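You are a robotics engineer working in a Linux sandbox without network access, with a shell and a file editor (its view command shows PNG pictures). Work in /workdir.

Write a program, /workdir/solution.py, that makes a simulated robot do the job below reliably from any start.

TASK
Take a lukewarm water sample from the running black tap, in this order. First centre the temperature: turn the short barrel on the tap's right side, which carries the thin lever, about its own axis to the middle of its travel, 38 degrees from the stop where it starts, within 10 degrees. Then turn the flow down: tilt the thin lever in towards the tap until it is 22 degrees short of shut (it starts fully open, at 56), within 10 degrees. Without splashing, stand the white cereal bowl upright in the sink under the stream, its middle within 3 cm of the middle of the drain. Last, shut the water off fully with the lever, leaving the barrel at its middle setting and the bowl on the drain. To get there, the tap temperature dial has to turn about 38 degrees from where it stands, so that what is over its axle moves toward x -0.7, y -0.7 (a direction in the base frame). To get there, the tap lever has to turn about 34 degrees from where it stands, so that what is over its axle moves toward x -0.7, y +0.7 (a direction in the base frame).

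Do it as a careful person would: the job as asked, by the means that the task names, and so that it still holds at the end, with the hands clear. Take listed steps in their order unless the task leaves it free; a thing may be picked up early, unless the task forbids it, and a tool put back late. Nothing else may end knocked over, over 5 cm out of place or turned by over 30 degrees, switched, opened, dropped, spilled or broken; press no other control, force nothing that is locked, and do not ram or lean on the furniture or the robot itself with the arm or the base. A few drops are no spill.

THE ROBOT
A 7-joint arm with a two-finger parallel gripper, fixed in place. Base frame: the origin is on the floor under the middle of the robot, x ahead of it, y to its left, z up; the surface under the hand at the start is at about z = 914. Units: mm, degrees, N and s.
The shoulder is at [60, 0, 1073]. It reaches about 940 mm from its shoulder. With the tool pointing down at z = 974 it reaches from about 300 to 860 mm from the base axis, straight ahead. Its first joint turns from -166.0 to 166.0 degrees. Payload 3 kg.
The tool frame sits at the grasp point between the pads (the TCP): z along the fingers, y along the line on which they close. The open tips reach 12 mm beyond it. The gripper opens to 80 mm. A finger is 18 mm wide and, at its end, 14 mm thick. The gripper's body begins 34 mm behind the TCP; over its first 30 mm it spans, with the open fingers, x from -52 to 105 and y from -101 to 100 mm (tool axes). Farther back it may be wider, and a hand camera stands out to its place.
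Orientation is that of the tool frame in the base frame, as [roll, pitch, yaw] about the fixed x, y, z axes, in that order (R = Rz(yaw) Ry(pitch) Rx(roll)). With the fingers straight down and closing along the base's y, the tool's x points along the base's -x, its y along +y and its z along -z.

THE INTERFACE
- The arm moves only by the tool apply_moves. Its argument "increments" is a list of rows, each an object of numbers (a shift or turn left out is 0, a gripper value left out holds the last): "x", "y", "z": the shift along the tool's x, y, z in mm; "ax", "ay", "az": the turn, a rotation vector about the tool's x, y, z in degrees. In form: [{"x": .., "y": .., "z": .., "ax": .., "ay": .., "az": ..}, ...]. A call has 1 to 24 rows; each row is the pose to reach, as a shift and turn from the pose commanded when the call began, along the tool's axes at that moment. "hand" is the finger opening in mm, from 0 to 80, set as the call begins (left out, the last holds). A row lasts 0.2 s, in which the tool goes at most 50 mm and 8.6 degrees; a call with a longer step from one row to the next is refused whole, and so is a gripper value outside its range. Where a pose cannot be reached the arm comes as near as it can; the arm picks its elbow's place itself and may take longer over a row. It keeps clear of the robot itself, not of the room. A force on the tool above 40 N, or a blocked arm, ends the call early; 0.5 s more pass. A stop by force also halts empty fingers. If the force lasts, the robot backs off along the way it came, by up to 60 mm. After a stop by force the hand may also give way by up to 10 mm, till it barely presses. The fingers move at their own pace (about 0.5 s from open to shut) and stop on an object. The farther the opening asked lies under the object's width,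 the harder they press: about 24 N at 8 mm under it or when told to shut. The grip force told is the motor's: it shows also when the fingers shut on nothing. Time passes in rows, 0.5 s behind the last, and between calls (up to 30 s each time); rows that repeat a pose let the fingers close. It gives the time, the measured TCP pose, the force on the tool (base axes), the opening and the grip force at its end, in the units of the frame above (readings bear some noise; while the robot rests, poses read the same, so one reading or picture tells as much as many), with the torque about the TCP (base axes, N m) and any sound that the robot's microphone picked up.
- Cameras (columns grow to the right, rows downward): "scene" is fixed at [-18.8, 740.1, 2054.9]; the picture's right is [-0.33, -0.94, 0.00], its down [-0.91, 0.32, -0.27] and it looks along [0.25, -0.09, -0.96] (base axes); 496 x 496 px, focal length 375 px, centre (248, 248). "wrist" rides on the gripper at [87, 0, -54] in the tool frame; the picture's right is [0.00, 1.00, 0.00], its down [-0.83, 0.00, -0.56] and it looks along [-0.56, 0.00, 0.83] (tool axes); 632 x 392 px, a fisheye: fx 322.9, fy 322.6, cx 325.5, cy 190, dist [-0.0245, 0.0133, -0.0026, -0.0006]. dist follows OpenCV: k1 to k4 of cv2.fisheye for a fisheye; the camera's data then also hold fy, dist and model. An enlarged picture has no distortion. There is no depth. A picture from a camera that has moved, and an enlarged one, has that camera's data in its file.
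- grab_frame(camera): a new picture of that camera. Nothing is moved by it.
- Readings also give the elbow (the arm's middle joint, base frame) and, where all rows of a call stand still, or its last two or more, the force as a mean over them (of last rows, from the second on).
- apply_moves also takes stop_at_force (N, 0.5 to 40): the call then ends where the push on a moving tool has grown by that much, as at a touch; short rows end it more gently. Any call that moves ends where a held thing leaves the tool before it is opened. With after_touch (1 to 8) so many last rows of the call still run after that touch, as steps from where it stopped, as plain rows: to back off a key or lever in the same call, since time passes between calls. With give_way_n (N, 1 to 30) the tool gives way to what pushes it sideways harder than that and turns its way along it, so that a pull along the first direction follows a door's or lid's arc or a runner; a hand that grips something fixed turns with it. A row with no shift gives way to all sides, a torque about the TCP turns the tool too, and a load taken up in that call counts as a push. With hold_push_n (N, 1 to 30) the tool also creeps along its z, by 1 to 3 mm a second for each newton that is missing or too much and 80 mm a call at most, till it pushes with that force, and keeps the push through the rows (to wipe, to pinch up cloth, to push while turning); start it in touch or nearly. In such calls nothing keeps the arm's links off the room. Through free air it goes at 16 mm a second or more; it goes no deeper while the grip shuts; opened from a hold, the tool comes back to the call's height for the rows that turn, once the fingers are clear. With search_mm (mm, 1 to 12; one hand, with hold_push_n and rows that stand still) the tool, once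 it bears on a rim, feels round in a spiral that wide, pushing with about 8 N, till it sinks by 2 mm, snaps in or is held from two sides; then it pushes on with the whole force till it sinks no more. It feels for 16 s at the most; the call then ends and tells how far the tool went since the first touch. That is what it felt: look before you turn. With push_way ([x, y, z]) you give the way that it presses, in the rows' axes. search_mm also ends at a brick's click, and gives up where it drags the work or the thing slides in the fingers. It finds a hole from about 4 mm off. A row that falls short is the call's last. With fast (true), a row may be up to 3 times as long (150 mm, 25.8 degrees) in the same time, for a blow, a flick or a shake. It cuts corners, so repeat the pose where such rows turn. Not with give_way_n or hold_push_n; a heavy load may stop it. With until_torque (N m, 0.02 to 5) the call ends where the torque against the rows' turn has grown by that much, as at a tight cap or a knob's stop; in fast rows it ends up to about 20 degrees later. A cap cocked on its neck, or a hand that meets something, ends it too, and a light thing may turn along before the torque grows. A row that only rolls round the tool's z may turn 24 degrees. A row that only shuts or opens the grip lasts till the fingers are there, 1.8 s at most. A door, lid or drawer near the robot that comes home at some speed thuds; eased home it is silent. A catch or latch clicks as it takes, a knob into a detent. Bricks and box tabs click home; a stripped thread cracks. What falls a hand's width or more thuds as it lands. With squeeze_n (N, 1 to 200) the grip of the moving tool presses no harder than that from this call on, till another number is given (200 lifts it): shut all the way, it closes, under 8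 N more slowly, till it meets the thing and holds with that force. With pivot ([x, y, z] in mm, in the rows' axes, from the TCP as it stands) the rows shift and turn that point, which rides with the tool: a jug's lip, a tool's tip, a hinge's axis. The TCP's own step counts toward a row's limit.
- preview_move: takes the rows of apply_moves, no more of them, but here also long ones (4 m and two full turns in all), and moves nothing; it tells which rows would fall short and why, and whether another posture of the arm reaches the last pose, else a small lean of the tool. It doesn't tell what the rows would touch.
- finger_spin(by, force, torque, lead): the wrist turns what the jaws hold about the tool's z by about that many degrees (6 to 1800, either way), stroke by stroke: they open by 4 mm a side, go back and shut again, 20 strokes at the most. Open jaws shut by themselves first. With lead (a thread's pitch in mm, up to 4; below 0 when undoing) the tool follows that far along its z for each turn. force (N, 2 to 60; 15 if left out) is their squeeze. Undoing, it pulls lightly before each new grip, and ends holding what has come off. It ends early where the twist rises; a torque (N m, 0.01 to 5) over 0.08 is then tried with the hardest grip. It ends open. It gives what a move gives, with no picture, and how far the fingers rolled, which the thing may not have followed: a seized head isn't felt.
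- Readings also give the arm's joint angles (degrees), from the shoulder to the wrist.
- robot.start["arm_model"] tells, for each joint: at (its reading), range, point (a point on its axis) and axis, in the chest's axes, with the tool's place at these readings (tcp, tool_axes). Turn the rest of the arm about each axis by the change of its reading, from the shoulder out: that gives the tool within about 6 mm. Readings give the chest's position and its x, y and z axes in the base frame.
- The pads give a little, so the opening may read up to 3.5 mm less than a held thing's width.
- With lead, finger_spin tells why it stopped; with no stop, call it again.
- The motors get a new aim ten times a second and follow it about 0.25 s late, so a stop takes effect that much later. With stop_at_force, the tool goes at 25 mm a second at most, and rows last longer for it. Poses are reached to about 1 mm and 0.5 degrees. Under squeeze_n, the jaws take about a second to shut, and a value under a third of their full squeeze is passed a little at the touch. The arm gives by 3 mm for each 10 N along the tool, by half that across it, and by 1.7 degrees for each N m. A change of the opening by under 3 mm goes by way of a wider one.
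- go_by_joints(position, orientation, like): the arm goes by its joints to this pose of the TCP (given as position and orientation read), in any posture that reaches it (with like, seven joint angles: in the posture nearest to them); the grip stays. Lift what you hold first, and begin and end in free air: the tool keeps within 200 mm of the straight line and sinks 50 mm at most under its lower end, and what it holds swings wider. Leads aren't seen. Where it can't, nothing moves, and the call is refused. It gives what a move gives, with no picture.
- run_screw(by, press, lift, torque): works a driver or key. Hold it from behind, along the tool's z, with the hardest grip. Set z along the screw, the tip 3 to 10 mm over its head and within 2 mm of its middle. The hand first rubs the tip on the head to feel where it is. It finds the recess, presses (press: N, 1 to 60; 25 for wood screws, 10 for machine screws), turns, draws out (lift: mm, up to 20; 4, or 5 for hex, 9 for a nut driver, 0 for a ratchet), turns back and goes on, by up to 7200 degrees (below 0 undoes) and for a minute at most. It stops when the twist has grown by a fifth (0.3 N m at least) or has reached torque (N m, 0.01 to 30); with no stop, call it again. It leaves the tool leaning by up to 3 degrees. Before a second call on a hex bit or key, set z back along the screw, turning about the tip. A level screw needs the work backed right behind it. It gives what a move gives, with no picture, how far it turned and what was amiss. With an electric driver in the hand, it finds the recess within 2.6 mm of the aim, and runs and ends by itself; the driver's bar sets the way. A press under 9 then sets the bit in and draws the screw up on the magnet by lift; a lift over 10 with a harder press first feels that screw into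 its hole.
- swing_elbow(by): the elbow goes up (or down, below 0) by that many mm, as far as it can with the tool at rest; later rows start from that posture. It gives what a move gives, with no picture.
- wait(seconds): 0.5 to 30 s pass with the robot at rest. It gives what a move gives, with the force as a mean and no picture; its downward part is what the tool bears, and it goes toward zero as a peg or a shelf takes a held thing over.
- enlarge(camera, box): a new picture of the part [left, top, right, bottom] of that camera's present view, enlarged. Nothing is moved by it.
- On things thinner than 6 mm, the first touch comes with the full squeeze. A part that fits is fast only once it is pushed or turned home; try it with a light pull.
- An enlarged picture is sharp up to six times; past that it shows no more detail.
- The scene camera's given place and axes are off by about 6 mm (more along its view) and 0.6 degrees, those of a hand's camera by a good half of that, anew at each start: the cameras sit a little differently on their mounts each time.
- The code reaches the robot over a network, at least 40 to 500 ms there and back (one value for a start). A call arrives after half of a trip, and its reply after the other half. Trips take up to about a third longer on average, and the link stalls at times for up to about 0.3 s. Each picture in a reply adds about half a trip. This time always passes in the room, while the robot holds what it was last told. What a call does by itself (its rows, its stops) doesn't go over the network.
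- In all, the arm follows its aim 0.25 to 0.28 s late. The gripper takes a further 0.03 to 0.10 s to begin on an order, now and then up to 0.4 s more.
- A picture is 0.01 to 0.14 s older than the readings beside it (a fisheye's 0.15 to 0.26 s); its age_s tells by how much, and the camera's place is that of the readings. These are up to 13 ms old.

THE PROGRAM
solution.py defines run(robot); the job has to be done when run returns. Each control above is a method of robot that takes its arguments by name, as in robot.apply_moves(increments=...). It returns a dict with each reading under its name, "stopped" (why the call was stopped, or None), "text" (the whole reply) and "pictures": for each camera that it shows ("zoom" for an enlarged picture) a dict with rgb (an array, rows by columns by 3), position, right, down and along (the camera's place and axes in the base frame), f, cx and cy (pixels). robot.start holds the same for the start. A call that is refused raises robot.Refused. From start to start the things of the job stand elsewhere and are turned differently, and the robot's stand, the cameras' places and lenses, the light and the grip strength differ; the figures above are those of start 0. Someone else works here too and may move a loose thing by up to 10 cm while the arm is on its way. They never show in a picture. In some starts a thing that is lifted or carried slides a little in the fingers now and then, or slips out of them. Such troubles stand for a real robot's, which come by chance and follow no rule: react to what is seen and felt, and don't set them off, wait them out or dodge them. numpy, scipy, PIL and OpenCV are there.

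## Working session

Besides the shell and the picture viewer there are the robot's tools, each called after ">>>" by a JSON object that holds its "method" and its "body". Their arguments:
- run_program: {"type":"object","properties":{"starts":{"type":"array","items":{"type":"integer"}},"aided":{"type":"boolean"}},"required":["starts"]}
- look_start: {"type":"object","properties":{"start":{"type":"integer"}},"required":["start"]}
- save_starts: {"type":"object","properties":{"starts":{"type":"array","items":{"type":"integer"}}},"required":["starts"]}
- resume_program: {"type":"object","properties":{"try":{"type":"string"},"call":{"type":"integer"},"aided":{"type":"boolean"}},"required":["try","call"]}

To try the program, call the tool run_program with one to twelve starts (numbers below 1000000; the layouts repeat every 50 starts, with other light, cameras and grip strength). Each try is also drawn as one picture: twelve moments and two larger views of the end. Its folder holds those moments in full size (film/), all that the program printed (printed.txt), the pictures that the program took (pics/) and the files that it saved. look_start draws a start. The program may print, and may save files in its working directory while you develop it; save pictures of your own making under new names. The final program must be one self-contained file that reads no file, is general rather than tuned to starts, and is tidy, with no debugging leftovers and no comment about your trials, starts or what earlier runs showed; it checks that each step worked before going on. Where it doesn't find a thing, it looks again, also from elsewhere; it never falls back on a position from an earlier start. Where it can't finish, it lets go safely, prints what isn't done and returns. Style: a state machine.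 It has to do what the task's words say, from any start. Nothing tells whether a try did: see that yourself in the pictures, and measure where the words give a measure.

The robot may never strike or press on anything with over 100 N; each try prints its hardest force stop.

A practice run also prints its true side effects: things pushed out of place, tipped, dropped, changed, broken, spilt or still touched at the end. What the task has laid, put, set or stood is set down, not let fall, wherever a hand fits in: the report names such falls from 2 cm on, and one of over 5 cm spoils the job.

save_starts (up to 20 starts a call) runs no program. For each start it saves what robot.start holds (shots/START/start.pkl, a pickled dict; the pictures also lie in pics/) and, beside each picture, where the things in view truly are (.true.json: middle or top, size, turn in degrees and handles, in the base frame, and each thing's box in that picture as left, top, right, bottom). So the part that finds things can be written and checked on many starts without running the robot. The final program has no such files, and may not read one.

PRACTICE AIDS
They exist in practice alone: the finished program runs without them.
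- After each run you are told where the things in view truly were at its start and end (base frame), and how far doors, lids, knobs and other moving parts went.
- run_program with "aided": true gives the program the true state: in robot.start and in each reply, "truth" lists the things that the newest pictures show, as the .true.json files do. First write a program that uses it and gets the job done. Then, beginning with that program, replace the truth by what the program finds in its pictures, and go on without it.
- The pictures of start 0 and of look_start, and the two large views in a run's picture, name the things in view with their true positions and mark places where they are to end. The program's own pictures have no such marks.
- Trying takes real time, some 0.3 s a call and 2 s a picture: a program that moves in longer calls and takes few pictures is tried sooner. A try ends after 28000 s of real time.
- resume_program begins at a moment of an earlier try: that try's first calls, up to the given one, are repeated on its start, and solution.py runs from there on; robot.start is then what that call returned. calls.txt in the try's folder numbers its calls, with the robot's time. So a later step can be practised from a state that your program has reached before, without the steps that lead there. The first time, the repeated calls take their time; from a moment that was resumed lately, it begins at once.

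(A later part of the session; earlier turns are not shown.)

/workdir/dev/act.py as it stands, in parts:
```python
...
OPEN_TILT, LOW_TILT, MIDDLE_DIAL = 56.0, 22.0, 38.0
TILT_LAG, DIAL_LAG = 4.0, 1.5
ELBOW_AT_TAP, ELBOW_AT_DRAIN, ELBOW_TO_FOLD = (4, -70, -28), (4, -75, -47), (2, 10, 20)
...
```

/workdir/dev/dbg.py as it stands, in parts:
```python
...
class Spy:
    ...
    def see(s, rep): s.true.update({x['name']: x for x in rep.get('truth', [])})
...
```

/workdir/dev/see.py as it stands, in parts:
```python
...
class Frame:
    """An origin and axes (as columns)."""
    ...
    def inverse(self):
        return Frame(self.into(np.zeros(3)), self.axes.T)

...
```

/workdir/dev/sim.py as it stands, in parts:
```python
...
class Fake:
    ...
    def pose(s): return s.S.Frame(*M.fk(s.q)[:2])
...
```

```bash
cd /workdir; cat dev/see.py; cat dev/dbg.py
```

```text
"""Takes a lukewarm water sample: centre the tap's barrel, turn the flow down,
stand the bowl on the drain, shut the water off.

Lengths are in mm and angles in degrees.  Most geometry is given in the sink frame: its
origin is on the floor under the tap, u points to the wall, v to the left and z up.
"""
from collections import Counter
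from functools import partial
from itertools import repeat

import cv2
import numpy as np
from scipy.optimize import least_squares
from scipy.spatial.transform import Rotation

UP = np.array([0.0, 0.0, 1.0])

# Shapes in the sink frame.  A rod is (one end, other end, radius).
COUNTER_Z, BASIN_Z = 914.0, 695.0
NECK = [(0, -4.8, 1025), (0, -4.8, 1132), (-2.8, -5.2, 1150), (-11.7, -6.5, 1164), (-25.4, -8.4, 1173.8),
        (-45, -11.2, 1181.6), (-74, -15.5, 1187.6), (-111, -20.7, 1186), (-141.8, -25.2, 1177.5),
        (-161.4, -28, 1165), (-172.2, -29.5, 1147.6), (-171.6, -29.4, 1129)]
TAP = [((0, -4.8, 916.7), (0, -4.8, 919), 27.0), ((0, -4.8, 919), (0, -4.8, 1025), 22.9),
       ((0, -4.8, 975), (0, -77.3, 975), 22.1)] + [(a, b, 11.8) for a, b in zip(NECK, NECK[1:])]
AXLE = np.array([0.0, -67.7, 975.0])
LEVER_HINGE, LEVER_LENGTH, LEVER_RADIUS = 9.0, 61.9, 5.4
SPRAYER = [(8, -313, z) for z in (930, 970, 1010, 1050)]
DRAIN, DRAIN_RADIUS = np.array([-164.5, -4.5]), 58.0

# The bowl's outside as (height, radius), from the rim down, and a finger pad's outline in the tool frame.
BOWL_SHAPE = np.array([(68, 73.5), (66.5, 75), (62, 74.3), (56, 73), (46, 70), (36, 65), (26, 58), (16, 49),
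                       (6, 39), (0, 35)])
RIM_HEIGHT, RIM_RADIUS = 66.5, 75.0
MOUNT_SPREAD = np.array([3, 3, 4, 0.3, 0.3, 0.3])
PAD = np.array([(9.6, 0.8, 8.4), (9.6, 9.0, 8.4), (9.6, 8.9, -5.6), (-9.6, 8.9, -5.6), (-9.6, 0.8, -5.6)])


def unit(v):
    v = np.asarray(v, float)
    return v / np.maximum(np.linalg.norm(v, axis=-1, keepdims=True), 1e-9)


def turn(vector):
    """Rotation matrix of a rotation vector."""
    return Rotation.from_rotvec(vector, degrees=True).as_matrix()


def heading(azimuth, dip=0.0):
    """Unit vector at an azimuth, dipping below the level."""
    a, d = np.radians(azimuth), np.radians(dip)
    return np.stack([np.cos(a) * np.cos(d), np.sin(a) * np.cos(d), -np.sin(d) + 0 * a], axis=-1)


def axes_from(z, x):
    """Axes (as columns) with this z, and x as near to the given one as can be."""
    z = unit(z)
    x = unit(np.asarray(x, float) - z * np.dot(x, z))
    return np.column_stack([x, np.cross(z, x), z])


def circle(centre, axis, radius, count):
    frame = axes_from(axis, np.eye(3)[np.argmin(np.abs(axis))])
    return np.asarray(centre) + radius * heading(np.arange(count) * 360 / count) @ frame.T


def grid(*ranges):
    return np.stack(np.meshgrid(*ranges, indexing="ij"), axis=-1).reshape(-1, len(ranges))


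class Frame:
    """An origin and axes (as columns)."""

    def __init__(self, origin, axes):
        self.origin, self.axes = np.asarray(origin, float), np.asarray(axes, float)

    def out(self, points):
        return np.asarray(points, float) @ self.axes.T + self.origin

    def into(self, points):
        return (np.asarray(points, float) - self.origin) @ self.axes

    def moved(self, shift, rotation=(0, 0, 0)):
        """This frame shifted along and turned about its own axes."""
        return Frame(self.out(shift), self.axes @ turn(rotation))

    def __matmul__(self, other):
        return Frame(self.out(other.origin), self.axes @ other.axes)

    def gap(self, other):
        """The shift and turn, in this frame's axes, that lead to another frame."""
        return self.into(other.origin), Rotation.from_matrix(self.axes.T @ other.axes).as_rotvec(degrees=True)

    def inverse(self):
        return Frame(self.into(np.zeros(3)), self.axes.T)

    def tilt(self):
        return np.degrees(np.arccos(np.clip(self.axes[2, 2], -1, 1)))


def spot(u, v, z):
    return Frame([u, v, z], np.eye(3))


def lever_frame(tilt, dial):
    """The lever (along z, from its hinge) when tilted out from shut, on the barrel turned from its stop."""
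    return spot(*AXLE).moved([0, 0, 0], [0, -dial, 0]).moved(LEVER_HINGE * UP, [tilt, 0, 0])


def lever_rod(tilt, dial):
    return *lever_frame(tilt, dial).out([0 * UP, LEVER_LENGTH * UP]), LEVER_RADIUS


class View:
    """A picture and the camera that took it; `free` marks the pixels that the hand doesn't hide."""

    def __init__(self, picture, tool=None, opening=80.0, mount=np.zeros(6)):
        self.rgb = cv2.GaussianBlur(picture["rgb"].astype(np.float32), (0, 0), 0.7)
        self.grey = self.rgb.mean(axis=2)
        self.focal = np.array([picture["f"], picture.get("fy", picture["f"])])
        self.centre = np.array([picture["cx"], picture["cy"]]) - 0.5
        self.dist = picture["dist"] if picture.get("model") == "fisheye" else None
        self.given = Frame(picture["position"], np.column_stack([picture[k] for k in ("right", "down", "along")]))
        self.tool, self.opening = tool, opening
        self.remount(mount)
        self.free = np.ones(self.grey.shape, np.uint8)
        if tool is not None:
            self.hide_hand()
        self.free = cv2.erode(self.free, np.ones((5, 5)), borderValue=0)

    def remount(self, mount):
        self.camera = self.given.moved(mount[:3], mount[3:])

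    def hide_hand(self):
        gap = self.opening / 2
        boxes = [grid((-12, 12), side * (gap + np.array(ys)), zs) for side in (-1, 1)
                 for ys, zs in (((-3, 17), (-13, 15)), ((0, 30), (-34, -10)))]
        boxes += [grid((-20, 20), (y, y + 26), (-50, -32)) for y in range(-104, 104, 26)]
        for corners in boxes:
            self.fill(self.free, self.tool.out(corners), 0)
        rows, columns = np.indices(self.grey.shape)
        self.free[np.hypot(columns - self.centre[0], rows - self.centre[1]) > 335] = 0

    def fill(self, mask, points, value=1):
        """Paint the convex outline of the points."""
        hull = cv2.convexHull(np.round(np.clip(self.project(points), -2000, 2000) * 8).astype(np.int32))
        cv2.fillConvexPoly(mask, hull, value, shift=3)

    def project(self, points):
        p = self.camera.into(points)
        if self.dist is None:
            scale = 1 / np.maximum(p[..., 2], 1.0)
        else:
            off = np.maximum(np.hypot(p[..., 0], p[..., 1]), 1e-9)
            angle = np.minimum(np.arctan2(off, p[..., 2]), 1.5)
            scale = angle * np.polyval([*self.dist[::-1], 1.0], angle ** 2) / off
        return self.centre + self.focal * p[..., :2] * scale[..., None]

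    @staticmethod
    def sample(image, pixels):
        """Values at rows of pixels (n, m, 2); zero outside the picture."""
        return cv2.remap(image, pixels.astype(np.float32), None, cv2.INTER_LINEAR)

    def shows(self, pixels):
        return self.sample(self.free, pixels.reshape(-1, *pixels.shape[-2:])).reshape(pixels.shape[:-1]) > 0

    def normals(self, points, tangents, inner):
        """Pixels of outline points, and the outline's normals there, pointing away from `inner`."""
        pixels = self.project(points)
        normals = unit(self.project(points + tangents) - pixels)[:, ::-1] * [1, -1]
        return pixels, normals * np.sign(np.sum(normals * (pixels - self.project(inner)), axis=1))[:, None]

    def edges(self, pixels, normals, reach, dark_inside):
        """The best edge within `reach` pixels along each normal: its offset and its contrast."""
        offsets = np.arange(-reach - 1, reach + 1.1, 0.5)
        lines = pixels[:, None] + normals[:, None] * offsets[:, None]
        colours = self.sample(self.rgb, lines)
        step = colours[:, 4:] - colours[:, :-4]
        step = step.mean(axis=2) if dark_inside else np.sqrt((step ** 2).mean(axis=2))
        contrast = step / ((colours[:, 4:] + colours[:, :-4]).mean(axis=2) / 2 + 15)
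        rows = np.arange(len(pixels))
        best = np.argmax(step * (1 - 0.4 * (offsets[2:-2] / reach) ** 2), axis=1)
        near = np.clip(best[:, None] + np.arange(-3, 4), 0, step.shape[1] - 1)
        weights = np.maximum(step[rows[:, None], near], 1e-3) ** 4
        return np.sum(offsets[2:-2][near] * weights, axis=1) / weights.sum(axis=1), contrast[rows, best]


def rod_outline(view, frame, rods, others=()):
    """Points (in `frame`) on the outline that rods show in a view, with their pixels and normals."""
    eye = frame.into(view.camera.origin)
    mask = np.zeros(view.grey.shape, np.uint8)
    for a, b, radius in (*rods, *others):
        way = np.subtract(b, a)
        view.fill(mask, frame.out(np.vstack([circle(a, way, radius, 24), circle(b, way, radius, 24)])))
    parts = []
    for a, b, radius in rods:
        a, b = np.array(a, float), np.array(b, float)
        local = axes_from(b - a, eye - a)
        lean = min(radius / np.dot(eye - a, local[:, 0]), 1.0)
        count = max(1, int(np.linalg.norm(b - a) / min(5, radius / 2)))
        spine = a + (b - a) * (np.arange(count)[:, None] + 0.5) / count
        for side in (-1, 1):
            rim = radius * local @ [lean, side * np.sqrt(1 - lean ** 2), 0]
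            parts.append(np.hstack([spine + rim, np.tile(local[:, 2], (count, 1)), spine]))
        for end in (a, b):
            ring = circle(end, b - a, radius, int(radius) + 14)
            parts.append(np.hstack([ring, np.cross(local[:, 2], ring - end) / radius, np.tile(end, (len(ring), 1))]))
    points, tangents, inner = np.hsplit(np.vstack(parts), 3)
    pixels, normals = view.normals(frame.out(points), tangents @ frame.axes.T, frame.out(inner))
    across = pixels[:, None] + normals[:, None] * np.array([[1.5], [4.0]])
    keep = ~view.sample(mask, across).any(axis=1) & view.shows(across).all(axis=1)
    return points[keep], pixels[keep], normals[keep]


def tap_outline(view, sink, lever):
    return rod_outline(view, sink, TAP, [lever_rod(*lever)])


def lever_outline(view, sink, lever):
    """The lever's outline, with its points in the lever's own frame."""
    points, pixels, normals = rod_outline(view, sink, [lever_rod(*lever)], TAP[1:4])
    return lever_frame(*lever).into(points), pixels, normals


def pad_outline(view, tool):
    gap = np.array([0, view.opening / 2, 0])
    sides = np.diff(PAD, axis=0)
    points = (gap + PAD[:-1] + np.linspace(0.25, 0.75, 4)[:, None, None] * sides).reshape(-1, 3)
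    points, tangents, inner = (np.vstack([one, one * [1, -1, 1]]) for one in (
        points, np.tile(unit(sides), (4, 1)), np.tile(gap + [0, 3, 3], (len(points), 1))))
    return points, *view.normals(tool.out(points), tangents @ tool.axes.T, tool.out(inner))


def bowl_outline(view, bowl, count=90):
    surface = np.vstack([circle(UP * height, UP, radius, 72) for height, radius in BOWL_SHAPE])
    eye = bowl.into(view.camera.origin)
    middle = UP * RIM_HEIGHT * 0.6
    seen = (surface - eye) @ axes_from(middle - eye, np.cross(middle - eye, [1, 0.3, 0.1]))
    flat = seen[:, :2] / np.maximum(seen[:, 2:], 1.0)
    hull = cv2.convexHull(flat.astype(np.float32), returnPoints=False)[:, 0]
    hull = np.r_[hull, hull[0]]
    run = np.r_[0, np.cumsum(np.linalg.norm(np.diff(flat[hull], axis=0), axis=1))]
    points = np.column_stack([np.interp(np.arange(count) / count * run[-1], run, c) for c in surface[hull].T])
    tangents = unit(np.roll(points, -1, axis=0) - np.roll(points, 1, axis=0))
    pixels, normals = view.normals(bowl.out(points), tangents @ bowl.axes.T, bowl.out(middle))
    keep = view.shows(pixels[:, None] + normals[:, None] * np.array([[-3.0], [3.0]])).all(axis=1)
    return points[keep], pixels[keep], normals[keep]


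def fit_outlines(parts, start, spread, reaches, dark):
    """Fit numbers x, each within about its `spread` of 0, so that outlines lie on edges in pictures.

    parts(x) lists (view, frame, outline function).  Edges are sought within each of `reaches` pixels in turn.
    Returns x, and for each part the share of its outline that was found where it belongs."""
    x, spread = np.array(start, float), np.array(spread, float)

    def misses(x):
        return [np.sum((view.project(frame.out(points)) - found) * normals, axis=1)
                for (view, frame, _), (points, found, normals, _) in zip(parts(x), matches)]

    def soft_misses(x):
        miss = np.concatenate(misses(x)) * 4 / reach
        return np.r_[np.sign(miss) * np.sqrt(np.log1p(miss ** 2)) * weights * reach / 4, x / spread]

    for reach in reaches:
        matches = []
        for view, frame, outline in parts(x):
            points, pixels, normals = outline(view, frame)
            offsets, contrast = view.edges(pixels, normals, reach, dark) if len(points) else (np.zeros(0),) * 2
            matches.append((points, pixels + normals * offsets[:, None], normals,
                            np.clip(contrast / (0.4 if dark else 0.15), 0, 1)))
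        weights = np.concatenate([match[3] for match in matches])
        x = least_squares(soft_misses, x, x_scale=spread, max_nfev=12).x
    return x, [np.sum((np.abs(miss) < 1.4) & (match[3] > 0.3)) / max(len(miss), 25)
               for miss, match in zip(misses(x), matches)]


def darker_inside(view, pixels, normals, gap):
    """How much darker it is just inside than just outside each point of several outlines (n, m, 2); up to 1."""
    inside, outside = (view.sample(view.grey, pixels + side * gap * normals) + 8 for side in (-1, 1))
    return np.clip(np.log(outside / inside), -0.3, 0.8) / 0.8


def snap_to_tap(view, sink, lever):
    """Search round a rough sink frame for the place where the tap's outline fits the view best."""
    for span, yaws, gap in ((56, np.arange(-6, 7, 3.0), 4), (9, np.arange(-4, 4.5, 1.0), 2.5)):
        points, _, normals = tap_outline(view, sink, lever)
        if len(points) < 60:
            return sink, 0.0
        shifts = grid(np.linspace(-span, span, 21), np.linspace(-span, span, 21), [0.0])
        tries = (view.project(sink.out(shifts[:, None] + points @ turn(UP * yaw).T)) for yaw in yaws)
        scores = np.array([np.mean(darker_inside(view, p, normals, gap) * view.shows(p), axis=1) for p in tries])
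        k, n = np.unravel_index(scores.argmax(), scores.shape)
        sink = sink.moved(shifts[n], UP * yaws[k])
    return sink, scores.max()


def fit_mount(view):
    """A first estimate of the hand camera's mounting error, from where it shows the finger pads."""
    def parts(x):
        view.remount(x)
        return [(view, view.tool, pad_outline)]

    view.remount(np.zeros(6))
    points, _, normals = pad_outline(view, view.tool)
    shifts = grid(np.arange(-10, 10.5), np.arange(-10, 10.5), np.arange(-16, 17, 2.0))
    pixels = view.project(view.tool.out(points) - (shifts @ view.given.axes.T)[:, None])
    ranked = shifts[np.argsort(-darker_inside(view, pixels, normals, 4).mean(axis=1))]
    fits = [fit_outlines(parts, [*shift, 0, 0, 0], MOUNT_SPREAD, (8, 4, 2), True) for shift in ranked[:20]]
    return max(fits, key=lambda fit: fit[1])[0]


def fit_tap(views, sink, lever, mount):
    """Fit the sink frame and the hand camera's mounting error to the tap and the pads in several views.

    Returns both, and the least share of the tap's outline that any view shows where it belongs."""
    level = Frame([*sink.origin[:2], 0.0], sink.axes)

    def parts(x):
        for view in views:
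            view.remount(x[4:])
        return [(view, level.moved(x[:3], UP * x[3]), partial(tap_outline, lever=lever)) for view in views] + [
            (view, view.tool, pad_outline) for view in views]

    x, shares = fit_outlines(parts, [0, 0, sink.origin[2], 0, *mount], [30, 30, 1, 5, *MOUNT_SPREAD],
                             (10, 6, 4, 2, 2), True)
    return level.moved(x[:3], UP * x[3]), x[4:], min(shares[:len(views)])


def fit_lever(view, sink):
    """The lever's tilt and the barrel's turn as a view shows them, and the share of the lever's outline found."""
    def contrast(lever, shift=np.zeros(3), weight=1.0):
        _, pixels, normals = lever_outline(view, sink.moved(shift), lever)
        if not len(pixels):
            return 0.0
        inside, outside = view.sample(view.grey, pixels + np.array([-3, 3])[:, None, None] * normals)
        return np.mean(outside - weight * inside) * min(len(pixels), 20)

    def parts(x):
        frame, lever = sink.moved(x[2:]), rough + x[:2]
        return [(view, frame @ lever_frame(*lever), lambda view, _: lever_outline(view, frame, lever)),
                (view, frame, partial(tap_outline, lever=lever))]

    rough = max(grid(np.arange(0, 57, 7.0), np.arange(0, 76, 7.5)), key=contrast)
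    fits = [fit_outlines(parts, [0, dial, 0, 0, 0], [15, 15, 1, 1, 1], (8, 5, 3, 2), True) for dial in (0, -8, 8)]
    # Light on the lever's end face makes a second edge there; the true one has the brighter outside.
    x, shares = max(fits, key=lambda fit: contrast(rough + fit[0][:2], fit[0][2:], 0.3))
    return rough + x[:2], shares[0]


def fit_bowl(view, sink, guesses, spread):
    """The bowl's frame (at its foot, in the sink frame) that fits a view best, or None if no guess leads to it.

    `spread` is how far a guess may be off, in shift (3) and tilt (2)."""
    def place(x):
        return guess.moved(x[:3] + RIM_HEIGHT * UP, [*x[3:], 0]).moved(-RIM_HEIGHT * UP)

    best, bowl = 0.62, None
    for guess, search in [(guess, 2.5) for guess in guesses[:1]] + [(guess, spread[0]) for guess in guesses]:
        scale = view.focal[0] / np.linalg.norm(sink.out(guess.origin) - view.camera.origin)
        reaches = np.round(np.geomspace(np.clip(search * scale, 3, 30), 2, 6))
        x, (share,) = fit_outlines(lambda x: [(view, sink @ place(x), bowl_outline)],
                                   np.zeros(5), spread, reaches, False)
        if share > best and is_plain(view, sink @ place(x)):
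            best, bowl = share, place(x)
        if best > 0.8:
            break
    return bowl


def is_plain(view, bowl):
    """Whether the bowl's mouth shows an even, light surface, unlike the counter or the drain."""
    mouth = np.vstack([circle(UP * RIM_HEIGHT, UP, radius, 60) for radius in (52, 58, 64)])
    pixels = view.project(bowl.out(mouth)).reshape(3, 60, 2)
    shown = view.shows(pixels)
    white = view.sample(view.rgb.min(axis=2), pixels) + 8
    steps = np.abs(np.log(white / np.roll(white, 1, axis=1)))
    return shown.sum() > 60 and np.median(steps[shown]) < 0.04 and np.median(white[shown]) > np.median(
        view.rgb.min(axis=2))


class Plan:
    """A view laid out on level planes, over a grid of places in a frame."""

    def __init__(self, view, frame, us, vs):
        self.view, self.frame, self.cell = view, frame, us[1] - us[0]
        self.places = grid(us, vs, [0.0]).reshape(len(us), len(vs), 3)

    def at(self, image, height):
        """The image on the plane at this height, and where the view shows that plane."""
        pixels = self.view.project(self.frame.out(self.places + UP * height))
        return self.view.sample(image, pixels), self.view.shows(pixels)

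    def slope(self, height):
        """The gradient of the log brightness on a plane (as complex numbers), and where it is known."""
        grey, shown = self.at(self.view.grey, height)
        along_u, along_v = np.gradient(np.log(grey + 8))
        return along_u + 1j * along_v, cv2.erode(np.uint8(shown), np.ones((7, 7)))

    def shifted(self, layer, offset):
        """For each place, the layer's value at this offset from it."""
        du, dv = np.asarray(offset[:2]) / self.cell
        return cv2.warpAffine(layer, np.float32([[1, 0, -dv], [0, 1, -du]]), layer.shape[::-1])


def find_sink(view):
    """A score and the rough sink frame, from the dark tap, the rim's straight edges and the smooth basin."""
    span = np.arange(-1600, 1601, 8.0)
    plan = Plan(view, Frame(np.zeros(3), np.eye(3)), span, span)
    spine = [(0, -5, 940), (0, -5, 990), (0, -40, 975), (0, -65, 975), (0, -5, 1080), *NECK[::2], *NECK[5:8:2], *SPRAYER]
    thin = []
    for *_, height in spine:
        grey, shown = plan.at(view.grey, height)
        grey = cv2.blur(grey, (2, 2)) + 8
        around = cv2.morphologyEx(cv2.medianBlur(grey, 3), cv2.MORPH_CLOSE, np.ones((11, 11)))
        darker = np.clip(np.log(cv2.blur(around, (3, 3)) / grey) - 0.3, 0, 0.6) / 0.6
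        thin.append(np.float32(darker * shown * (grey < 0.6 * np.median(view.grey) + 8)))
    slope, shown = plan.slope(COUNTER_Z)
    grain = cv2.GaussianBlur(np.dstack([(slope ** 2).real, (slope ** 2).imag, np.abs(slope) ** 2]), (0, 0), 1.5)
    grain = np.float32(grain[..., :2] / (grain[..., 2:] + 0.001) * shown[..., None])
    slope, shown = plan.slope(BASIN_Z)
    rough = np.float32(np.clip(cv2.blur(np.abs(slope), (5, 5)) / 0.06, 0, 1) - 0.5) * shown
    lengthwise = grid([-35, -490, -540], np.arange(-350, 351, 100))
    crosswise = grid(np.arange(-450, -49, 100), [-400])
    smooth = grid([-130], [-260, -180, -110, 110, 180, 260])
    found = []
    for yaw in range(0, 360, 3):
        axes = turn(UP * yaw)[:2, :2]

        def mean(layers, points):
            return sum(plan.shifted(layer, axes @ point[:2]) for layer, point in zip(layers, points)) / len(points)

        lined = grain @ np.float32(heading(2 * yaw)[:2])
        score = (mean(thin, spine) + 0.6 * mean(repeat(lined), lengthwise) - 0.3 * mean(repeat(lined), crosswise)
                 - 0.3 * mean(repeat(rough), smooth) + 0.3 * plan.shifted(rough, axes @ DRAIN))
        depth, side = np.moveaxis(plan.places[..., :2] @ axes, -1, 0)
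        score *= (depth > 600) & (np.hypot(depth, side) < 1250)
        found.append((score.max(), Frame(plan.places.reshape(-1, 3)[score.argmax()], turn(UP * yaw))))
    return max(found, key=lambda item: item[0])


def find_drain(view, sink):
    """The drain's middle in the sink frame, from the thin dark line round its flange, and that line's contrast."""
    ring = heading(np.arange(0, 360, 3.0))
    middle, best = np.array([*DRAIN, BASIN_Z]), 0.0
    for span, step, width in ((16, 1.0, 2.5), (2, 0.25, 2.0)):
        across = np.arange(-span, span + step / 2, step)
        tries = middle + grid(across, across, [0.0])
        scores = []
        for radius in DRAIN_RADIUS + np.array([-1.0, 0.0, 1.0]):
            pixels = [view.project(sink.out(tries[:, None] + ring * (radius + k * width))) for k in (-1, 0, 1, 2)]
            inner, line, outer, floor = (np.log(view.sample(view.grey, p) + 8) for p in pixels)
            ridge = np.clip(outer - line, -0.1, 0.15) + 0.5 * np.clip(inner - line, -0.1, 0.15)
            scores.append(np.mean((ridge - np.minimum(np.abs(floor - outer), 0.1)) * view.shows(pixels[1]), axis=1))
        scores = np.max(scores, axis=0)
        middle, best = tries[scores.argmax()], scores.max()
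    return middle[:2], best


def find_rims(view, sink, us, vs, foot, count):
    """Places within these ranges where a white disc as wide as the bowl's rim shows, best first."""
    margin = RIM_RADIUS + 30
    plan = Plan(view, sink, *(np.arange(low - margin, high + margin, 4.0) for low, high in (us, vs)))
    white, shown = plan.at(np.log(view.rgb.min(axis=2) + 8), foot + RIM_HEIGHT)
    white, shown = cv2.GaussianBlur(white, (0, 0), 0.8), cv2.erode(np.float32(shown), np.ones((7, 7)))
    score = np.zeros_like(white)
    for way in heading(np.arange(0, 360, 10.0)):
        deep, inner, outer = (plan.shifted(white, way * (RIM_RADIUS + k)) for k in (-22, -8, 9))
        step = np.clip(inner - outer, -0.3, 0.5) - np.minimum(np.abs(deep - inner), 0.3)
        score += step * plan.shifted(shown, way * RIM_RADIUS)
    peaks = (score == cv2.dilate(score, np.ones((11, 11)))) & (score > 1.5)
    return [spot(u, v, foot) for u, v, _ in plan.places[peaks][np.argsort(-score[peaks])[:count]]]


# ---- practice-only logging ----
import pickle, builtins
np.set_printoptions(precision=1, suppress=True, linewidth=200)
class Spy:
    def __init__(s, r):
        s.r, s.start, s.Refused, s.n, s.job, s.true, s.last = r, r.start, r.Refused, 0, None, {}, r.start
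        s.see(r.start); s.T = None
        if 'sink' in s.true:
            F = turn(UP * (s.true['sink']['yaw'] + 90)); s.T = Frame(np.array([*s.true['sink']['top'][:2], 0]) + F @ [265, 0, 0], F)
    def see(s, rep): s.true.update({x['name']: x for x in rep.get('truth', [])})
    def apply_moves(s, **k):
        rep = s.last = s.r.apply_moves(**k); j = s.job; S = j.sink or spot(0, 0, 0)
        print('    mv t%.1f' % rep['time'], len(k['increments']), {a: b for a, b in k.items() if a != 'increments'}, S.into(rep['position']), 'F', np.array(rep['contact_force']) @ S.axes,
              'T', np.array(rep['wrist_torque']) @ S.axes * 100, 'op', rep['opening'], 'q', np.round(rep['joint angles']).astype(int).tolist(), rep['stopped'] or '', [v for a, v in rep.items() if 'sound' in a or 'hear' in a] or '')
        return rep
    def go_by_joints(s, **k):
        rep = s.last = s.r.go_by_joints(**k); S = s.job.sink
        print('    joints t%.1f' % rep['time'], S.into(rep['position']), 'like', np.round(k['like']).astype(int).tolist(), 'q', np.round(rep['joint angles']).astype(int).tolist(), rep['stopped'] or '')
        return rep
    def swing_elbow(s, **k):
        rep = s.last = s.r.swing_elbow(**k); S = s.job.sink
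        print('    elbow t%.1f' % rep['time'], S.into(rep['position']), 'q', np.round(rep['joint angles']).astype(int).tolist(), rep['stopped'] or '', rep['text'][:150].replace(chr(10), ' '))
        return rep
    def grab_frame(s, camera):
        rep = s.r.grab_frame(camera=camera); s.see(rep); j = s.job; s.n += 1; p = dict(rep['pictures'][camera])
        p.update(p=j.arm.pose.origin, R=j.arm.pose.axes, opening=j.arm.opening, true=dict(s.true), mount=j.mount, sink=j.sink and (j.sink.origin, j.sink.axes), drain=j.drain,
                 held=j.held and (j.held.origin, j.held.axes), bowl=j.bowl and (j.bowl.origin, j.bowl.axes), step=s.step)
        if s.T: p.update(o=s.T.origin, F=s.T.axes)
        pickle.dump(p, open('w%02d.pkl' % s.n, 'wb'))
        t = ''
        if s.T and j.sink:
            b = s.true.get('cereal bowl'); t = ('TRUE', [s.true[n]['now'] for n in ('tap lever', 'tap temperature dial') if n in s.true], b and (j.sink.into(b['centre']), b['tilt']), 'cereal bowl' in [x['name'] for x in rep['truth']])
        print('    pic', s.n, camera, *t)
        return rep
def _wrap(name, show):
    f = globals()[name]
    def g(*a, **k):
        r = f(*a, **k); print('      ', name, show(r)); return r
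    globals()[name] = g
def run(robot):
    spy = Spy(robot); spy.step = ''
    log = open('log.txt', 'w')
    def pr(*a):
        if a[0] == 'Step:': spy.step = a[1]
        if a[0] in ('Trouble:', 'Done.', 'Not done:'): builtins.print(spy.step, *[str(x)[:100] for x in a])
        builtins.print(*a, file=log, flush=True)
    globals()['print'] = pr
    rel = lambda f: np.r_[spy.T.gap(f)[0], spy.T.gap(f)[1][2]] if spy.T else f.origin
    shares = []
    fo = fit_outlines
    def fo2(*a):
        r = fo(*a); shares.append(round(float(r[1][0]), 2)); return r
    globals()['fit_outlines'] = fo2
    def take():
        r = shares[:]; shares.clear(); return r
    _wrap('find_sink', lambda r: (round(float(r[0]), 2), rel(r[1])))
    _wrap('snap_to_tap', lambda r: (rel(r[0]), round(float(r[1]), 2), max(take())))
    _wrap('fit_tap', lambda r: (rel(r[0]), r[1], round(float(r[2]), 2), take() and ''))
    _wrap('fit_lever', lambda r: (r[0], take()))
    _wrap('find_drain', lambda r: (r[0], round(float(r[1]), 3)))
    _wrap('fit_bowl', lambda r: (r and (r.out(34 * UP), 'foot', r.origin, 'lean', r.axes[:2, 2] * 57.3), take()))
    spy.job = Job(spy); spy.job.run()
```

```bash
cd /workdir; sed -i 's/TILT_LAG, DIAL_LAG = 4.0, 1.5/TILT_LAG, DIAL_LAG = 5.5, 1.5/' dev/act.py
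cat > dev/fault.py <<'EOF'


# ---- practice-only fault injection: the bowl is let fall part-way through a carrying call ----
_am = Spy.apply_moves
def _faulty(s, **k):
    j = s.job
    if j.held is not None and 'hand' not in k and not getattr(s, 'dropped', False) and s.step in ('pick_bowl', 'carry_bowl', 'set_bowl'):
        s.count = getattr(s, 'count', 0) + 1
        if s.count == FAULT[0]:
            s.dropped = True
            rows = k['increments']; n = max(1, int(len(rows) * FAULT[1]))
            _am(s, **{**k, 'increments': rows[:n]})
            print('    FAULT: dropping at', (j.sink.inverse() @ Frame(s.last['position'], j.arm.pose.axes) @ j.held).origin)
            _am(s, increments=[{'x': 0}] * 4, hand=30)
            rep = dict(_am(s, increments=[{'x': 0}] * 4, hand=0)); rep['stopped'] = 'the held thing left the tool'
            return rep
    return _am(s, **k)
Spy.apply_moves = _faulty
EOF
cat > dev/buildf.sh <<'EOF'
#!/bin/bash
cd /workdir; cat dev/see.py dev/act.py dev/dbg.py dev/fault.py > solution.py; echo "FAULT = ($1, $2)" >> solution.py; wc -l solution.py
EOF
chmod +x dev/buildf.sh; dev/buildf.sh 2 1.0; cat dev/brief.py; ls runs/021 | head -30; grep -n "Step\|mv" runs/021/*/log.txt | head -5
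```

```text
1021 solution.py
import re,glob,sys,numpy as np
num=lambda s:[float(x) for x in re.findall(r'-?\d+\.?\d*',s)]
for d in sorted(sum((glob.glob(f'runs/{p}*') for p in sys.argv[1:]),[])):
    import os; f=d+'/log.txt' if os.path.exists(d+'/log.txt') else d+'/printed.txt'
    L=open(f).read().replace('array(','').split('\n'); steps=[]; prev=None; ev=[]; t=0; st=''; sh=[]
    for l in L:
        if l.startswith('Step'): st=l[6:]; steps.append(st)
        m=re.match(r'\s+\w+ t([\d.]+)',l)
        if m: t=float(m.group(1))
        if 'TRUE' in l:
            a=num(l.split('TRUE')[1])
            if len(a)>=6:
                if prev and a[4]>940 and a[4]<955 and np.hypot(a[2]-prev[2],a[3]-prev[3])>5: ev+=[f'moved {a[2]-prev[2]:.0f},{a[3]-prev[3]:.0f}@{st}']*('bowl' in st)
                if a[5]>5: ev.append(f'tilt{a[5]:.0f}@{st}')
                prev=a
        if 'fit_bowl' in l and 'None' in l: ev.append('nofit@'+st)
        if l.startswith('Trouble'): ev.append(l[9:50]+'@'+st)
    extra=[f'{s}x{steps.count(s)}' for s in dict.fromkeys(steps) if steps.count(s)>(2 if s in('centre_dial','lower_flow') else 1)]
    print(d[5:],t,extra,ev,[tuple(num(l)) for l in L if l.startswith('The ')][-4:],L[-2][:30])ls: cannot access 'runs/021': No such file or directory
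grep: runs/021/*/log.txt: No such file or directory
```

>>> {"method": "run_program", "body": {"starts": [3,12,20,33], "aided": true}}

```text
start 3: the program ran to its end; ended at 228 s after 107 calls; force stops 2, the hardest at 40 N; side effects: bowl was dropped, not set down; cereal bowl was let fall 24 cm into its place; picture: runs/023_start3/film.png
truly, at the start (base frame, mm): tap temperature dial middle [805.0, 435.0, 975.0], turned to 0.0 degrees (shut 0.0, open 75.0); tap lever middle [805.0, 405.0, 1003.0], turned to 56.0 degrees (shut 0.0, open 56.0); cereal bowl middle [538.0, -136.0, 948.0], turned -7.0 degrees; sink top [540.0, 500.0, 695.0], turned -90.0 degrees; sprayer trigger middle [781.0, 181.0, 1032.0], slid to -0.0 (shut 0.0, open 5.0); flip lid middle [686.0, -32.0, 1085.0], turned to 112.0 degrees (shut 0.0, open 125.0); side sprayer middle [817.0, 189.0, 999.0], turned -90.0 degrees; dish soap bottle middle [670.0, -32.0, 992.0], turned -90.0 degrees
truly, at the end (base frame, mm): tap temperature dial middle [805.0, 435.0, 975.0], turned to 38.0 degrees (shut 0.0, open 75.0); tap lever middle [780.0, 421.0, 1007.0], turned to 21.0 degrees (shut 0.0, open 56.0); cereal bowl middle [504.0, 202.0, 729.0], turned -30.0 degrees; sink top [540.0, 500.0, 695.0], turned -90.0 degrees; sprayer trigger middle [781.0, 181.0, 1032.0], slid to -0.0 (shut 0.0, open 5.0); side sprayer middle [817.0, 189.0, 999.0], turned -90.0 degrees; flip lid middle [686.0, -32.0, 1085.0], turned to 112.0 degrees (shut 0.0, open 125.0); dish soap bottle middle [670.0, -32.0, 992.0], turned -90.0 degrees; hand-written notice middle [880.0, 479.0, 1157.0], turned -90.0 degrees
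truly, parts that move: tap temperature dial turns from 0 (shut) to 75 (open) degrees: 0 at the start, 0 to 38.6 on the way, 38 at the end; tap lever turns from 0 (shut) to 56 (open) degrees: 56 at the start, 21 to 56 on the way, 21 at the end; sprayer trigger slides from 0 (shut) to 5 (open) mm: -0 at the start, -0 to -0 on the way, -0 at the end; flip lid turns from 0 (shut) to 125 (open) degrees: 112 at the start, 112 to 112 on the way, 112 at the end; soap pump slides from 0 (shut) to 14 (open) mm: -0 at the start, -0 to -0 on the way, -0 at the end; sash window slides from 0 (shut) to 380 (open) mm: -0 at the start, -0 to -0 on the way, -0 at the end
carry_bowl Trouble: the held thing left the tool
pick_bowl Trouble: stopped in row 2: the force on the tool passed its limit at 40 N (the readings are from after the st
pick_bowl Trouble: stopped in row 2: the force on the tool passed its limit at 40 N (the readings are from after the st
find_bowl Trouble: the bowl isn't in sight
find_bowl Trouble: the bowl isn't in sight
find_bowl Trouble: the bowl isn't in sight
find_bowl Not done: stand the bowl on the drain; shut the water off

start 12: the program ran to its end; ended at 165 s after 79 calls; force stops 4, the hardest at 42 N; side effects: bowl was dropped, not set down; cereal bowl was let fall 22 cm into its place; picture: runs/023_start12/film.png
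truly, at the start (base frame, mm): tap temperature dial middle [755.0, 585.0, 975.0], turned to 0.0 degrees (shut 0.0, open 75.0); tap lever middle [755.0, 555.0, 1003.0], turned to 56.0 degrees (shut 0.0, open 56.0); cereal bowl middle [512.0, 97.0, 948.0], turned 96.0 degrees; sink top [490.0, 650.0, 695.0], turned -90.0 degrees
truly, at the end (base frame, mm): tap temperature dial middle [755.0, 585.0, 975.0], turned to 38.3 degrees (shut 0.0, open 75.0); tap lever middle [730.0, 570.0, 1007.0], turned to 22.2 degrees (shut 0.0, open 56.0); cereal bowl middle [452.0, 373.0, 729.0], turned 96.0 degrees; sink top [490.0, 650.0, 695.0], turned -90.0 degrees; enamel mug middle [700.0, -350.0, 954.0], turned -130.0 degrees; flip lid middle [698.0, 30.0, 1085.0], turned to 112.0 degrees (shut 0.0, open 125.0); dish soap bottle middle [682.0, 30.0, 992.0], turned -90.0 degrees; sponge middle [385.0, -540.0, 930.0]
truly, parts that move: tap temperature dial turns from 0 (shut) to 75 (open) degrees: 0 at the start, 0 to 39.7 on the way, 38.3 at the end; tap lever turns from 0 (shut) to 56 (open) degrees: 56 at the start, 22.2 to 56 on the way, 22.2 at the end; sprayer trigger slides from 0 (shut) to 5 (open) mm: -0 at the start, -0 to -0 on the way, -0 at the end; soap pump slides from 0 (shut) to 14 (open) mm: -0 at the start, -0 to -0 on the way, -0 at the end; sash window slides from 0 (shut) to 380 (open) mm: -0 at the start, -0 to -0 on the way, -0 at the end; flip lid turns from 0 (shut) to 125 (open) degrees: 112 at the start, 112 to 112 on the way, 112 at the end
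carry_bowl Trouble: the held thing left the tool
reach_bowl Trouble: stopped in row 17: the force on the tool passed its limit at 40 N (the readings are from after the s
find_bowl Trouble: the arm fell short of its aim
reach_bowl Trouble: stopped in row 16: the force on the tool passed its limit at 40 N (the readings are from after the s
reach_bowl Trouble: stopped in row 20: the arm was blocked (hand on something outside); the commanded pose is now the me
reach_bowl Trouble: stopped in row 2: the force on the tool passed its limit at 40 N (the readings are from after the st
reach_bowl Trouble: stopped in row 2: the force on the tool passed its limit at 42 N (the readings are from after the st
reach_bowl Not done: stand the bowl on the drain; shut the water off

start 20: the program ran to its end; ended at 226 s after 109 calls; force stops 0; side effects: bowl was dropped, not set down; cereal bowl was let fall 22 cm into its place; picture: runs/023_start20/film.png
truly, at the start (base frame, mm): tap temperature dial middle [755.0, 485.0, 975.0], turned to 0.0 degrees (shut 0.0, open 75.0); tap lever middle [755.0, 455.0, 1003.0], turned to 56.0 degrees (shut 0.0, open 56.0); cereal bowl middle [491.0, 53.0, 948.0], turned -83.0 degrees; sink top [490.0, 550.0, 695.0], turned -90.0 degrees; flip lid middle [698.0, -50.0, 1085.0], turned to 112.0 degrees (shut 0.0, open 125.0); dish soap bottle middle [682.0, -50.0, 992.0], turned -90.0 degrees; sprayer trigger middle [731.0, 231.0, 1032.0], slid to -0.0 (shut 0.0, open 5.0)
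truly, at the end (base frame, mm): tap temperature dial middle [755.0, 485.0, 975.0], turned to 38.9 degrees (shut 0.0, open 75.0); tap lever middle [730.0, 470.0, 1006.0], turned to 22.4 degrees (shut 0.0, open 56.0); cereal bowl middle [496.0, 289.0, 729.0], turned -70.0 degrees; sink top [490.0, 550.0, 695.0], turned -90.0 degrees; sprayer trigger middle [731.0, 231.0, 1032.0], slid to -0.0 (shut 0.0, open 5.0); side sprayer middle [768.0, 239.0, 999.0], turned -90.0 degrees; flip lid middle [698.0, -50.0, 1085.0], turned to 112.0 degrees (shut 0.0, open 125.0); hand-written notice middle [830.0, 528.0, 1157.0], turned -90.0 degrees; dish soap bottle middle [682.0, -50.0, 992.0], turned -90.0 degrees
truly, parts that move: tap temperature dial turns from 0 (shut) to 75 (open) degrees: 0 at the start, 0 to 40.7 on the way, 38.9 at the end; tap lever turns from 0 (shut) to 56 (open) degrees: 56 at the start, 22.4 to 56 on the way, 22.4 at the end; flip lid turns from 0 (shut) to 125 (open) degrees: 112 at the start, 112 to 112 on the way, 112 at the end; sprayer trigger slides from 0 (shut) to 5 (open) mm: -0 at the start, -0 to -0 on the way, -0 at the end; soap pump slides from 0 (shut) to 14 (open) mm: -0 at the start, -0 to -0 on the way, -0 at the end; sash window slides from 0 (shut) to 380 (open) mm: -0 at the start, -0 to -0 on the way, -0 at the end
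carry_bowl Trouble: the held thing left the tool
pick_bowl Trouble: stopped in row 4: the arm was blocked; the commanded pose is now the measured one
pick_bowl Trouble: stopped in row 6: the arm was blocked (forearm on something outside); the commanded pose is now the 
pick_bowl Trouble: stopped in row 5: the arm was blocked (forearm on something outside); the commanded pose is now the 
pick_bowl Trouble: stopped in row 6: the arm was blocked; the commanded pose is now the measured one
pick_bowl Trouble: stopped in row 5: the arm was blocked; the commanded pose is now the measured one
pick_bowl Not done: stand the bowl on the drain; shut the water off

start 33: the program ran to its end; ended at 205 s after 106 calls; force stops 0; side effects: none; picture: runs/023_start33/film.png
truly, at the start (base frame, mm): tap temperature dial middle [948.0, -191.0, 975.0], turned to 0.0 degrees (shut 0.0, open 75.0); tap lever middle [926.0, -212.0, 1003.0], turned to 56.0 degrees (shut 0.0, open 56.0); cereal bowl middle [364.0, -511.0, 948.0], turned -38.0 degrees; sink top [806.0, 42.0, 695.0], turned -135.0 degrees
truly, at the end (base frame, mm): tap temperature dial middle [948.0, -191.0, 975.0], turned to 37.6 degrees (shut 0.0, open 75.0); tap lever middle [928.0, -174.0, 1009.0], turned to -0.0 degrees (shut 0.0, open 56.0); cereal bowl middle [877.0, -31.0, 719.0], turned -42.0 degrees; sink top [806.0, 42.0, 695.0], turned -135.0 degrees; sprayer trigger middle [751.0, -354.0, 1032.0], slid to -0.0 (shut 0.0, open 5.0); side sprayer middle [782.0, -374.0, 999.0], turned -135.0 degrees; dish soap bottle middle [592.0, -443.0, 992.0], turned -135.0 degrees; hand-written notice middle [1031.0, -213.0, 1157.0], turned -135.0 degrees
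truly, parts that move: tap temperature dial turns from 0 (shut) to 75 (open) degrees: 0 at the start, 0 to 39.5 on the way, 37.6 at the end; tap lever turns from 0 (shut) to 56 (open) degrees: 56 at the start, -0 to 56 on the way, -0 at the end; flip lid turns from 0 (shut) to 125 (open) degrees: 112 at the start, 112 to 112 on the way, 112 at the end; sprayer trigger slides from 0 (shut) to 5 (open) mm: -0 at the start, -0 to -0 on the way, -0 at the end; soap pump slides from 0 (shut) to 14 (open) mm: -0 at the start, -0 to -0 on the way, -0 at the end; sash window slides from 0 (shut) to 380 (open) mm: -0 at the start, -0 to -0 on the way, -0 at the end
pick_bowl Trouble: the bowl has left the fingers
pick_bowl Trouble: the held thing left the tool
shut_off Done.
```

```bash
cd /workdir; sed -n '/Step: find_bowl/,$p' runs/023_start33/log.txt | cut -c1-260 | head -70
```

```text
Step: find_bowl
    pic 11 scene TRUE [24.7, 38.8] (array([-183.3, -704.9,  948.6]), 0) True
       fit_bowl ((array([-190.8, -704. ,  948. ]), 'foot', array([-190.7, -703.8,  914. ]), 'lean', array([-0.2, -0.2])), [1.0])
Step: reach_bowl
    mv t80.7 15 {} [-298.5 -251.6 1150.6] F [-0.4 -0.1 -1.1] T [-0.7  2.1  1. ] op 79.7 q [-17, -14, 6, 132, -5, 34, 13]  
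    mv t84.4 15 {'hand': 40} [-255.4 -704.7 1138.3] F [0.2 0.5 0.4] T [-2.8  4.2 -1. ] op 39.9 q [-25, -19, -33, 132, -20, 47, -90]  
    pic 12 wrist TRUE [24.7, 38.8] (array([-183.3, -704.9,  948.6]), 0) True
       fit_bowl ((array([-184.1, -706.3,  949.8]), 'foot', array([-184.1, -706.2,  915.8]), 'lean', array([ 0.1, -0.2])), [1.0])
Step: pick_bowl
    mv t86.7 6 {'hand': 40} [-269.3 -697.6 1019.9] F [-0.1  0.4  0.2] T [0.7 2.1 3. ] op 39.9 q [-25, -12, -36, 144, -21, 28, -88]  
    pic 13 wrist TRUE [24.7, 38.8] (array([-183.3, -704.9,  948.6]), 0) True
       fit_bowl ((array([-184.2, -706.8,  949.8]), 'foot', array([-184.2, -706.8,  915.8]), 'lean', array([0.1, 0. ])), [0.97])
    mv t88.1 2 {} [-266.5 -700.6 1004.8] F [-0.6 -0.1  0.2] T [ 1.4 -1.4  0. ] op 39.9 q [-24, -9, -38, 144, -19, 25, -90]  
    mv t90.4 6 {'stop_at_force': 8} [-255.1 -706.7  967.1] F [-0.1  0.5  0.2] T [2.8 1.4 2. ] op 39.9 q [-22, -1, -39, 144, -11, 18, -96]  
    mv t92.0 4 {'hand': 0, 'squeeze_n': 200} [-254.7 -706.8  967. ] F [2.4 0.9 1.1] T [-0.   1.4 -1. ] op 10.8 q [-22, -1, -39, 144, -10, 18, -96]  
    mv t93.9 6 {} [-255.1 -705.5  997.2] F [ 0.2  0.2 -2.9] T [-2.9 22.6 -1. ] op 4.0 q [-23, -6, -39, 142, -15, 24, -93]  
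Trouble: the bowl has left the fingers
    mv t95.4 3 {'hand': 36} [-255.2 -705.6  997.2] F [-0.6 -0.8  0.3] T [-2.1 -0.7  0. ] op 35.8 q [-23, -6, -39, 143, -15, 23, -93]  
    mv t96.5 2 {} [-268.8 -698.9 1044.2] F [-0.1 -0.   0.3] T [-2.8  1.4  1. ] op 35.8 q [-25, -15, -36, 142, -21, 32, -89]  
Step: find_bowl
    pic 14 scene TRUE [24.7, 38.8] (array([-187.6, -704.9,  948.6]), 0) True
       fit_bowl ((array([-195.8, -702.7,  948. ]), 'foot', array([-195.7, -702.5,  914. ]), 'lean', array([-0.2, -0.4])), [0.47, 0.47, 0.89])
Step: reach_bowl
    mv t98.9 6 {'hand': 40} [-264.1 -703.5 1140.1] F [ 0.6  0.3 -0.1] T [-0.7  0.7  5. ] op 39.9 q [-25, -21, -33, 133, -21, 47, -89]  
    pic 15 wrist TRUE [24.7, 38.8] (array([-187.6, -704.9,  948.6]), 0) True
       fit_bowl ((array([-189. , -706.6,  949.6]), 'foot', array([-189. , -706.6,  915.6]), 'lean', array([-0. , -0.1])), [1.0])
Step: pick_bowl
    mv t101.2 6 {'hand': 40} [-274.6 -699.2 1017.6] F [-0.1 -0.3 -0.3] T [1.4 0.  1. ] op 39.9 q [-25, -13, -37, 145, -23, 27, -87]  
    pic 16 wrist TRUE [24.7, 38.8] (array([-187.6, -704.9,  948.6]), 0) True
       fit_bowl ((array([-189.3, -706.9,  950. ]), 'foot', array([-189.3, -706.8,  916. ]), 'lean', array([-0.1, -0. ])), [0.94])
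    mv t102.4 1 {} [-269.1 -701.3 1004. ] F [0.4 0.1 0.2] T [-4.9 -3.6 -3. ] op 39.9 q [-24, -10, -38, 145, -21, 24, -88]  
    mv t104.7 6 {'stop_at_force': 8} [-256.6 -707.2  966.6] F [ 0.5 -0.5  0.5] T [ 0.7 -0.7  3. ] op 39.9 q [-22, -1, -40, 144, -12, 17, -95]  
    mv t106.4 4 {'hand': 0, 'squeeze_n': 200} [-256.5 -706.7  965.4] F [ 0.3 -0.6 -0.4] T [ 0.7 -4.9  7. ] op 10.6 q [-22, -1, -40, 144, -12, 17, -95]  
    mv t108.1 5 {} [-257.5 -707.2  994.2] F [-0.1 -0.3 -2.9] T [ 0.6 27.6 -1. ] op 10.6 q [-23, -6, -39, 143, -16, 22, -92]  
    FAULT: dropping at [-188.5 -707.6  943.9]
    mv t109.7 4 {'hand': 30} [-257.5 -707.2  994.2] F [ 0.4 -0.4 -0.3] T [-1.4 -0.  -1. ] op 29.8 q [-23, -6, -39, 143, -16, 22, -92]  
    mv t111.4 4 {'hand': 0} [-257.4 -706.9  993.8] F [ 0.9 -0.1 -0.6] T [ 3.5 -0.7  6. ] op 3.4 q [-23, -6, -39, 143, -16, 22, -92]  
Trouble: the held thing left the tool
    mv t112.9 3 {'hand': 36} [-257.3 -707.1  994. ] F [-0.4 -0.  -0.9] T [ 1.4  1.4 -1. ] op 36.4 q [-23, -6, -39, 143, -16, 22, -92]  
    mv t113.9 2 {} [-273.4 -700.8 1040.5] F [ 0.1  0.4 -0.6] T [ 0.  -2.8 -1. ] op 36.4 q [-25, -15, -36, 144, -23, 30, -87]  
Step: find_bowl
    mv t117.9 15 {} [-302.1 -249.3 1150.9] F [-0.9 -0.8  0.2] T [4.2 4.3 3. ] op 36.4 q [-18, -14, 8, 132, -5, 34, 14]  
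    mv t120.5 10 {'hand': 80} [-300.8 -479.7 1229.5] F [-0.1  0.3  0.7] T [ 2.1 -0.7  3. ] op 79.9 q [-32, -20, -2, 118, -4, 78, 32]  
    pic 17 wrist TRUE [24.7, 38.8] (array([-183.3, -704.9,  948.6]), 0) True
       fit_bowl ((array([-183.8, -706.4,  948.5]), 'foot', array([-183.5, -707. ,  914.6]), 'lean', array([-0.5,  1. ])), [1.0])
Step: reach_bowl
    mv t125.8 21 {'hand': 40} [-251.6 -707.3 1141. ] F [-0.4 -0.2  0.3] T [ 1.4  1.4 -1. ] op 40.3 q [-27, -18, -31, 131, -18, 46, -92]  
    pic 18 wrist TRUE [24.7, 38.8] (array([-183.3, -704.9,  948.6]), 0) True
       fit_bowl ((array([-184.6, -706. ,  949.8]), 'foot', array([-184.6, -706. ,  915.8]), 'lean', array([-0. , -0.1])), [1.0])
Step: pick_bowl
    mv t128.1 6 {'hand': 40} [-270.3 -699.4 1018.9] F [ 0.3 -0.7  0. ] T [-2.1 -0.7  1. ] op 40.3 q [-28, -12, -34, 144, -20, 26, -89]  
    pic 19 wrist TRUE [24.7, 38.8] (array([-255.1, -768.9,  948.6]), 0) True
       fit_bowl (None, [0.35, 0.32])
Step: reach_bowl
    mv t130.6 7 {'hand': 40} [-255.4 -705.9 1143. ] F [-0.4  0.3 -0.2] T [-0.7 -0.7 -2. ] op 40.3 q [-27, -19, -31, 131, -19, 47, -91]  
    pic 20 wrist TRUE [24.7, 38.8] (array([-255.1, -768.9,  948.6]), 0) True
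       fit_bowl (None, [0.41, 0.33, 0.36, 0.34])
Step: find_bowl
    pic 21 scene TRUE [24.7, 38.8] (array([-255.1, -768.9,  948.6]), 0) True
       fit_bowl (None, [0.48, 0.48, 0.61, 0.69])
       fit_bowl (None, [0.46, 0.46, 0.73, 0.3, 0.53, 0.4, 0.4, 0.49, 0.47, 0.42])
    mv t135.9 13 {} [-298.5 -247.2 1150.8] F [ 1.3 -0.8  0.1] T [0.7 0.7 0. ] op 40.3 q [-19, -14, 9, 131, -5, 35, 13]  
    mv t138.6 10 {'hand': 80} [-298.8 -483.1 1227.2] F [-0.2  0.6  0.1] T [ 2.1 -3.5 -3. ] op 80.2 q [-33, -20, -2, 118, -3, 77, 31]  
    pic 22 wrist TRUE [24.7, 38.8] (array([-255.1, -768.9,  948.6]), 0) True
       fit_bowl ((array([-255.8, -770.9,  948.5]), 'foot', array([-255.6, -771.5,  914.5]), 'lean', array([-0.4,  1. ])), [0.99])
Step: reach_bowl
    mv t143.9 21 {'hand': 40} [-325.3 -771.6 1140.6] F [ 0.4 -0.2  0. ] T [-2.1 -2.1  3. ] op 39.9 q [-28, -30, -38, 138, -26, 50, -95]  
    pic 23 wrist TRUE [24.7, 38.8] (array([-255.1, -768.9,  948.6]), 0) True
       fit_bowl ((array([-256.3, -770.9,  950. ]), 'foot', array([-256.3, -770.9,  916. ]), 'lean', array([-0. , -0.1])), [1.0])
Step: pick_bowl
```

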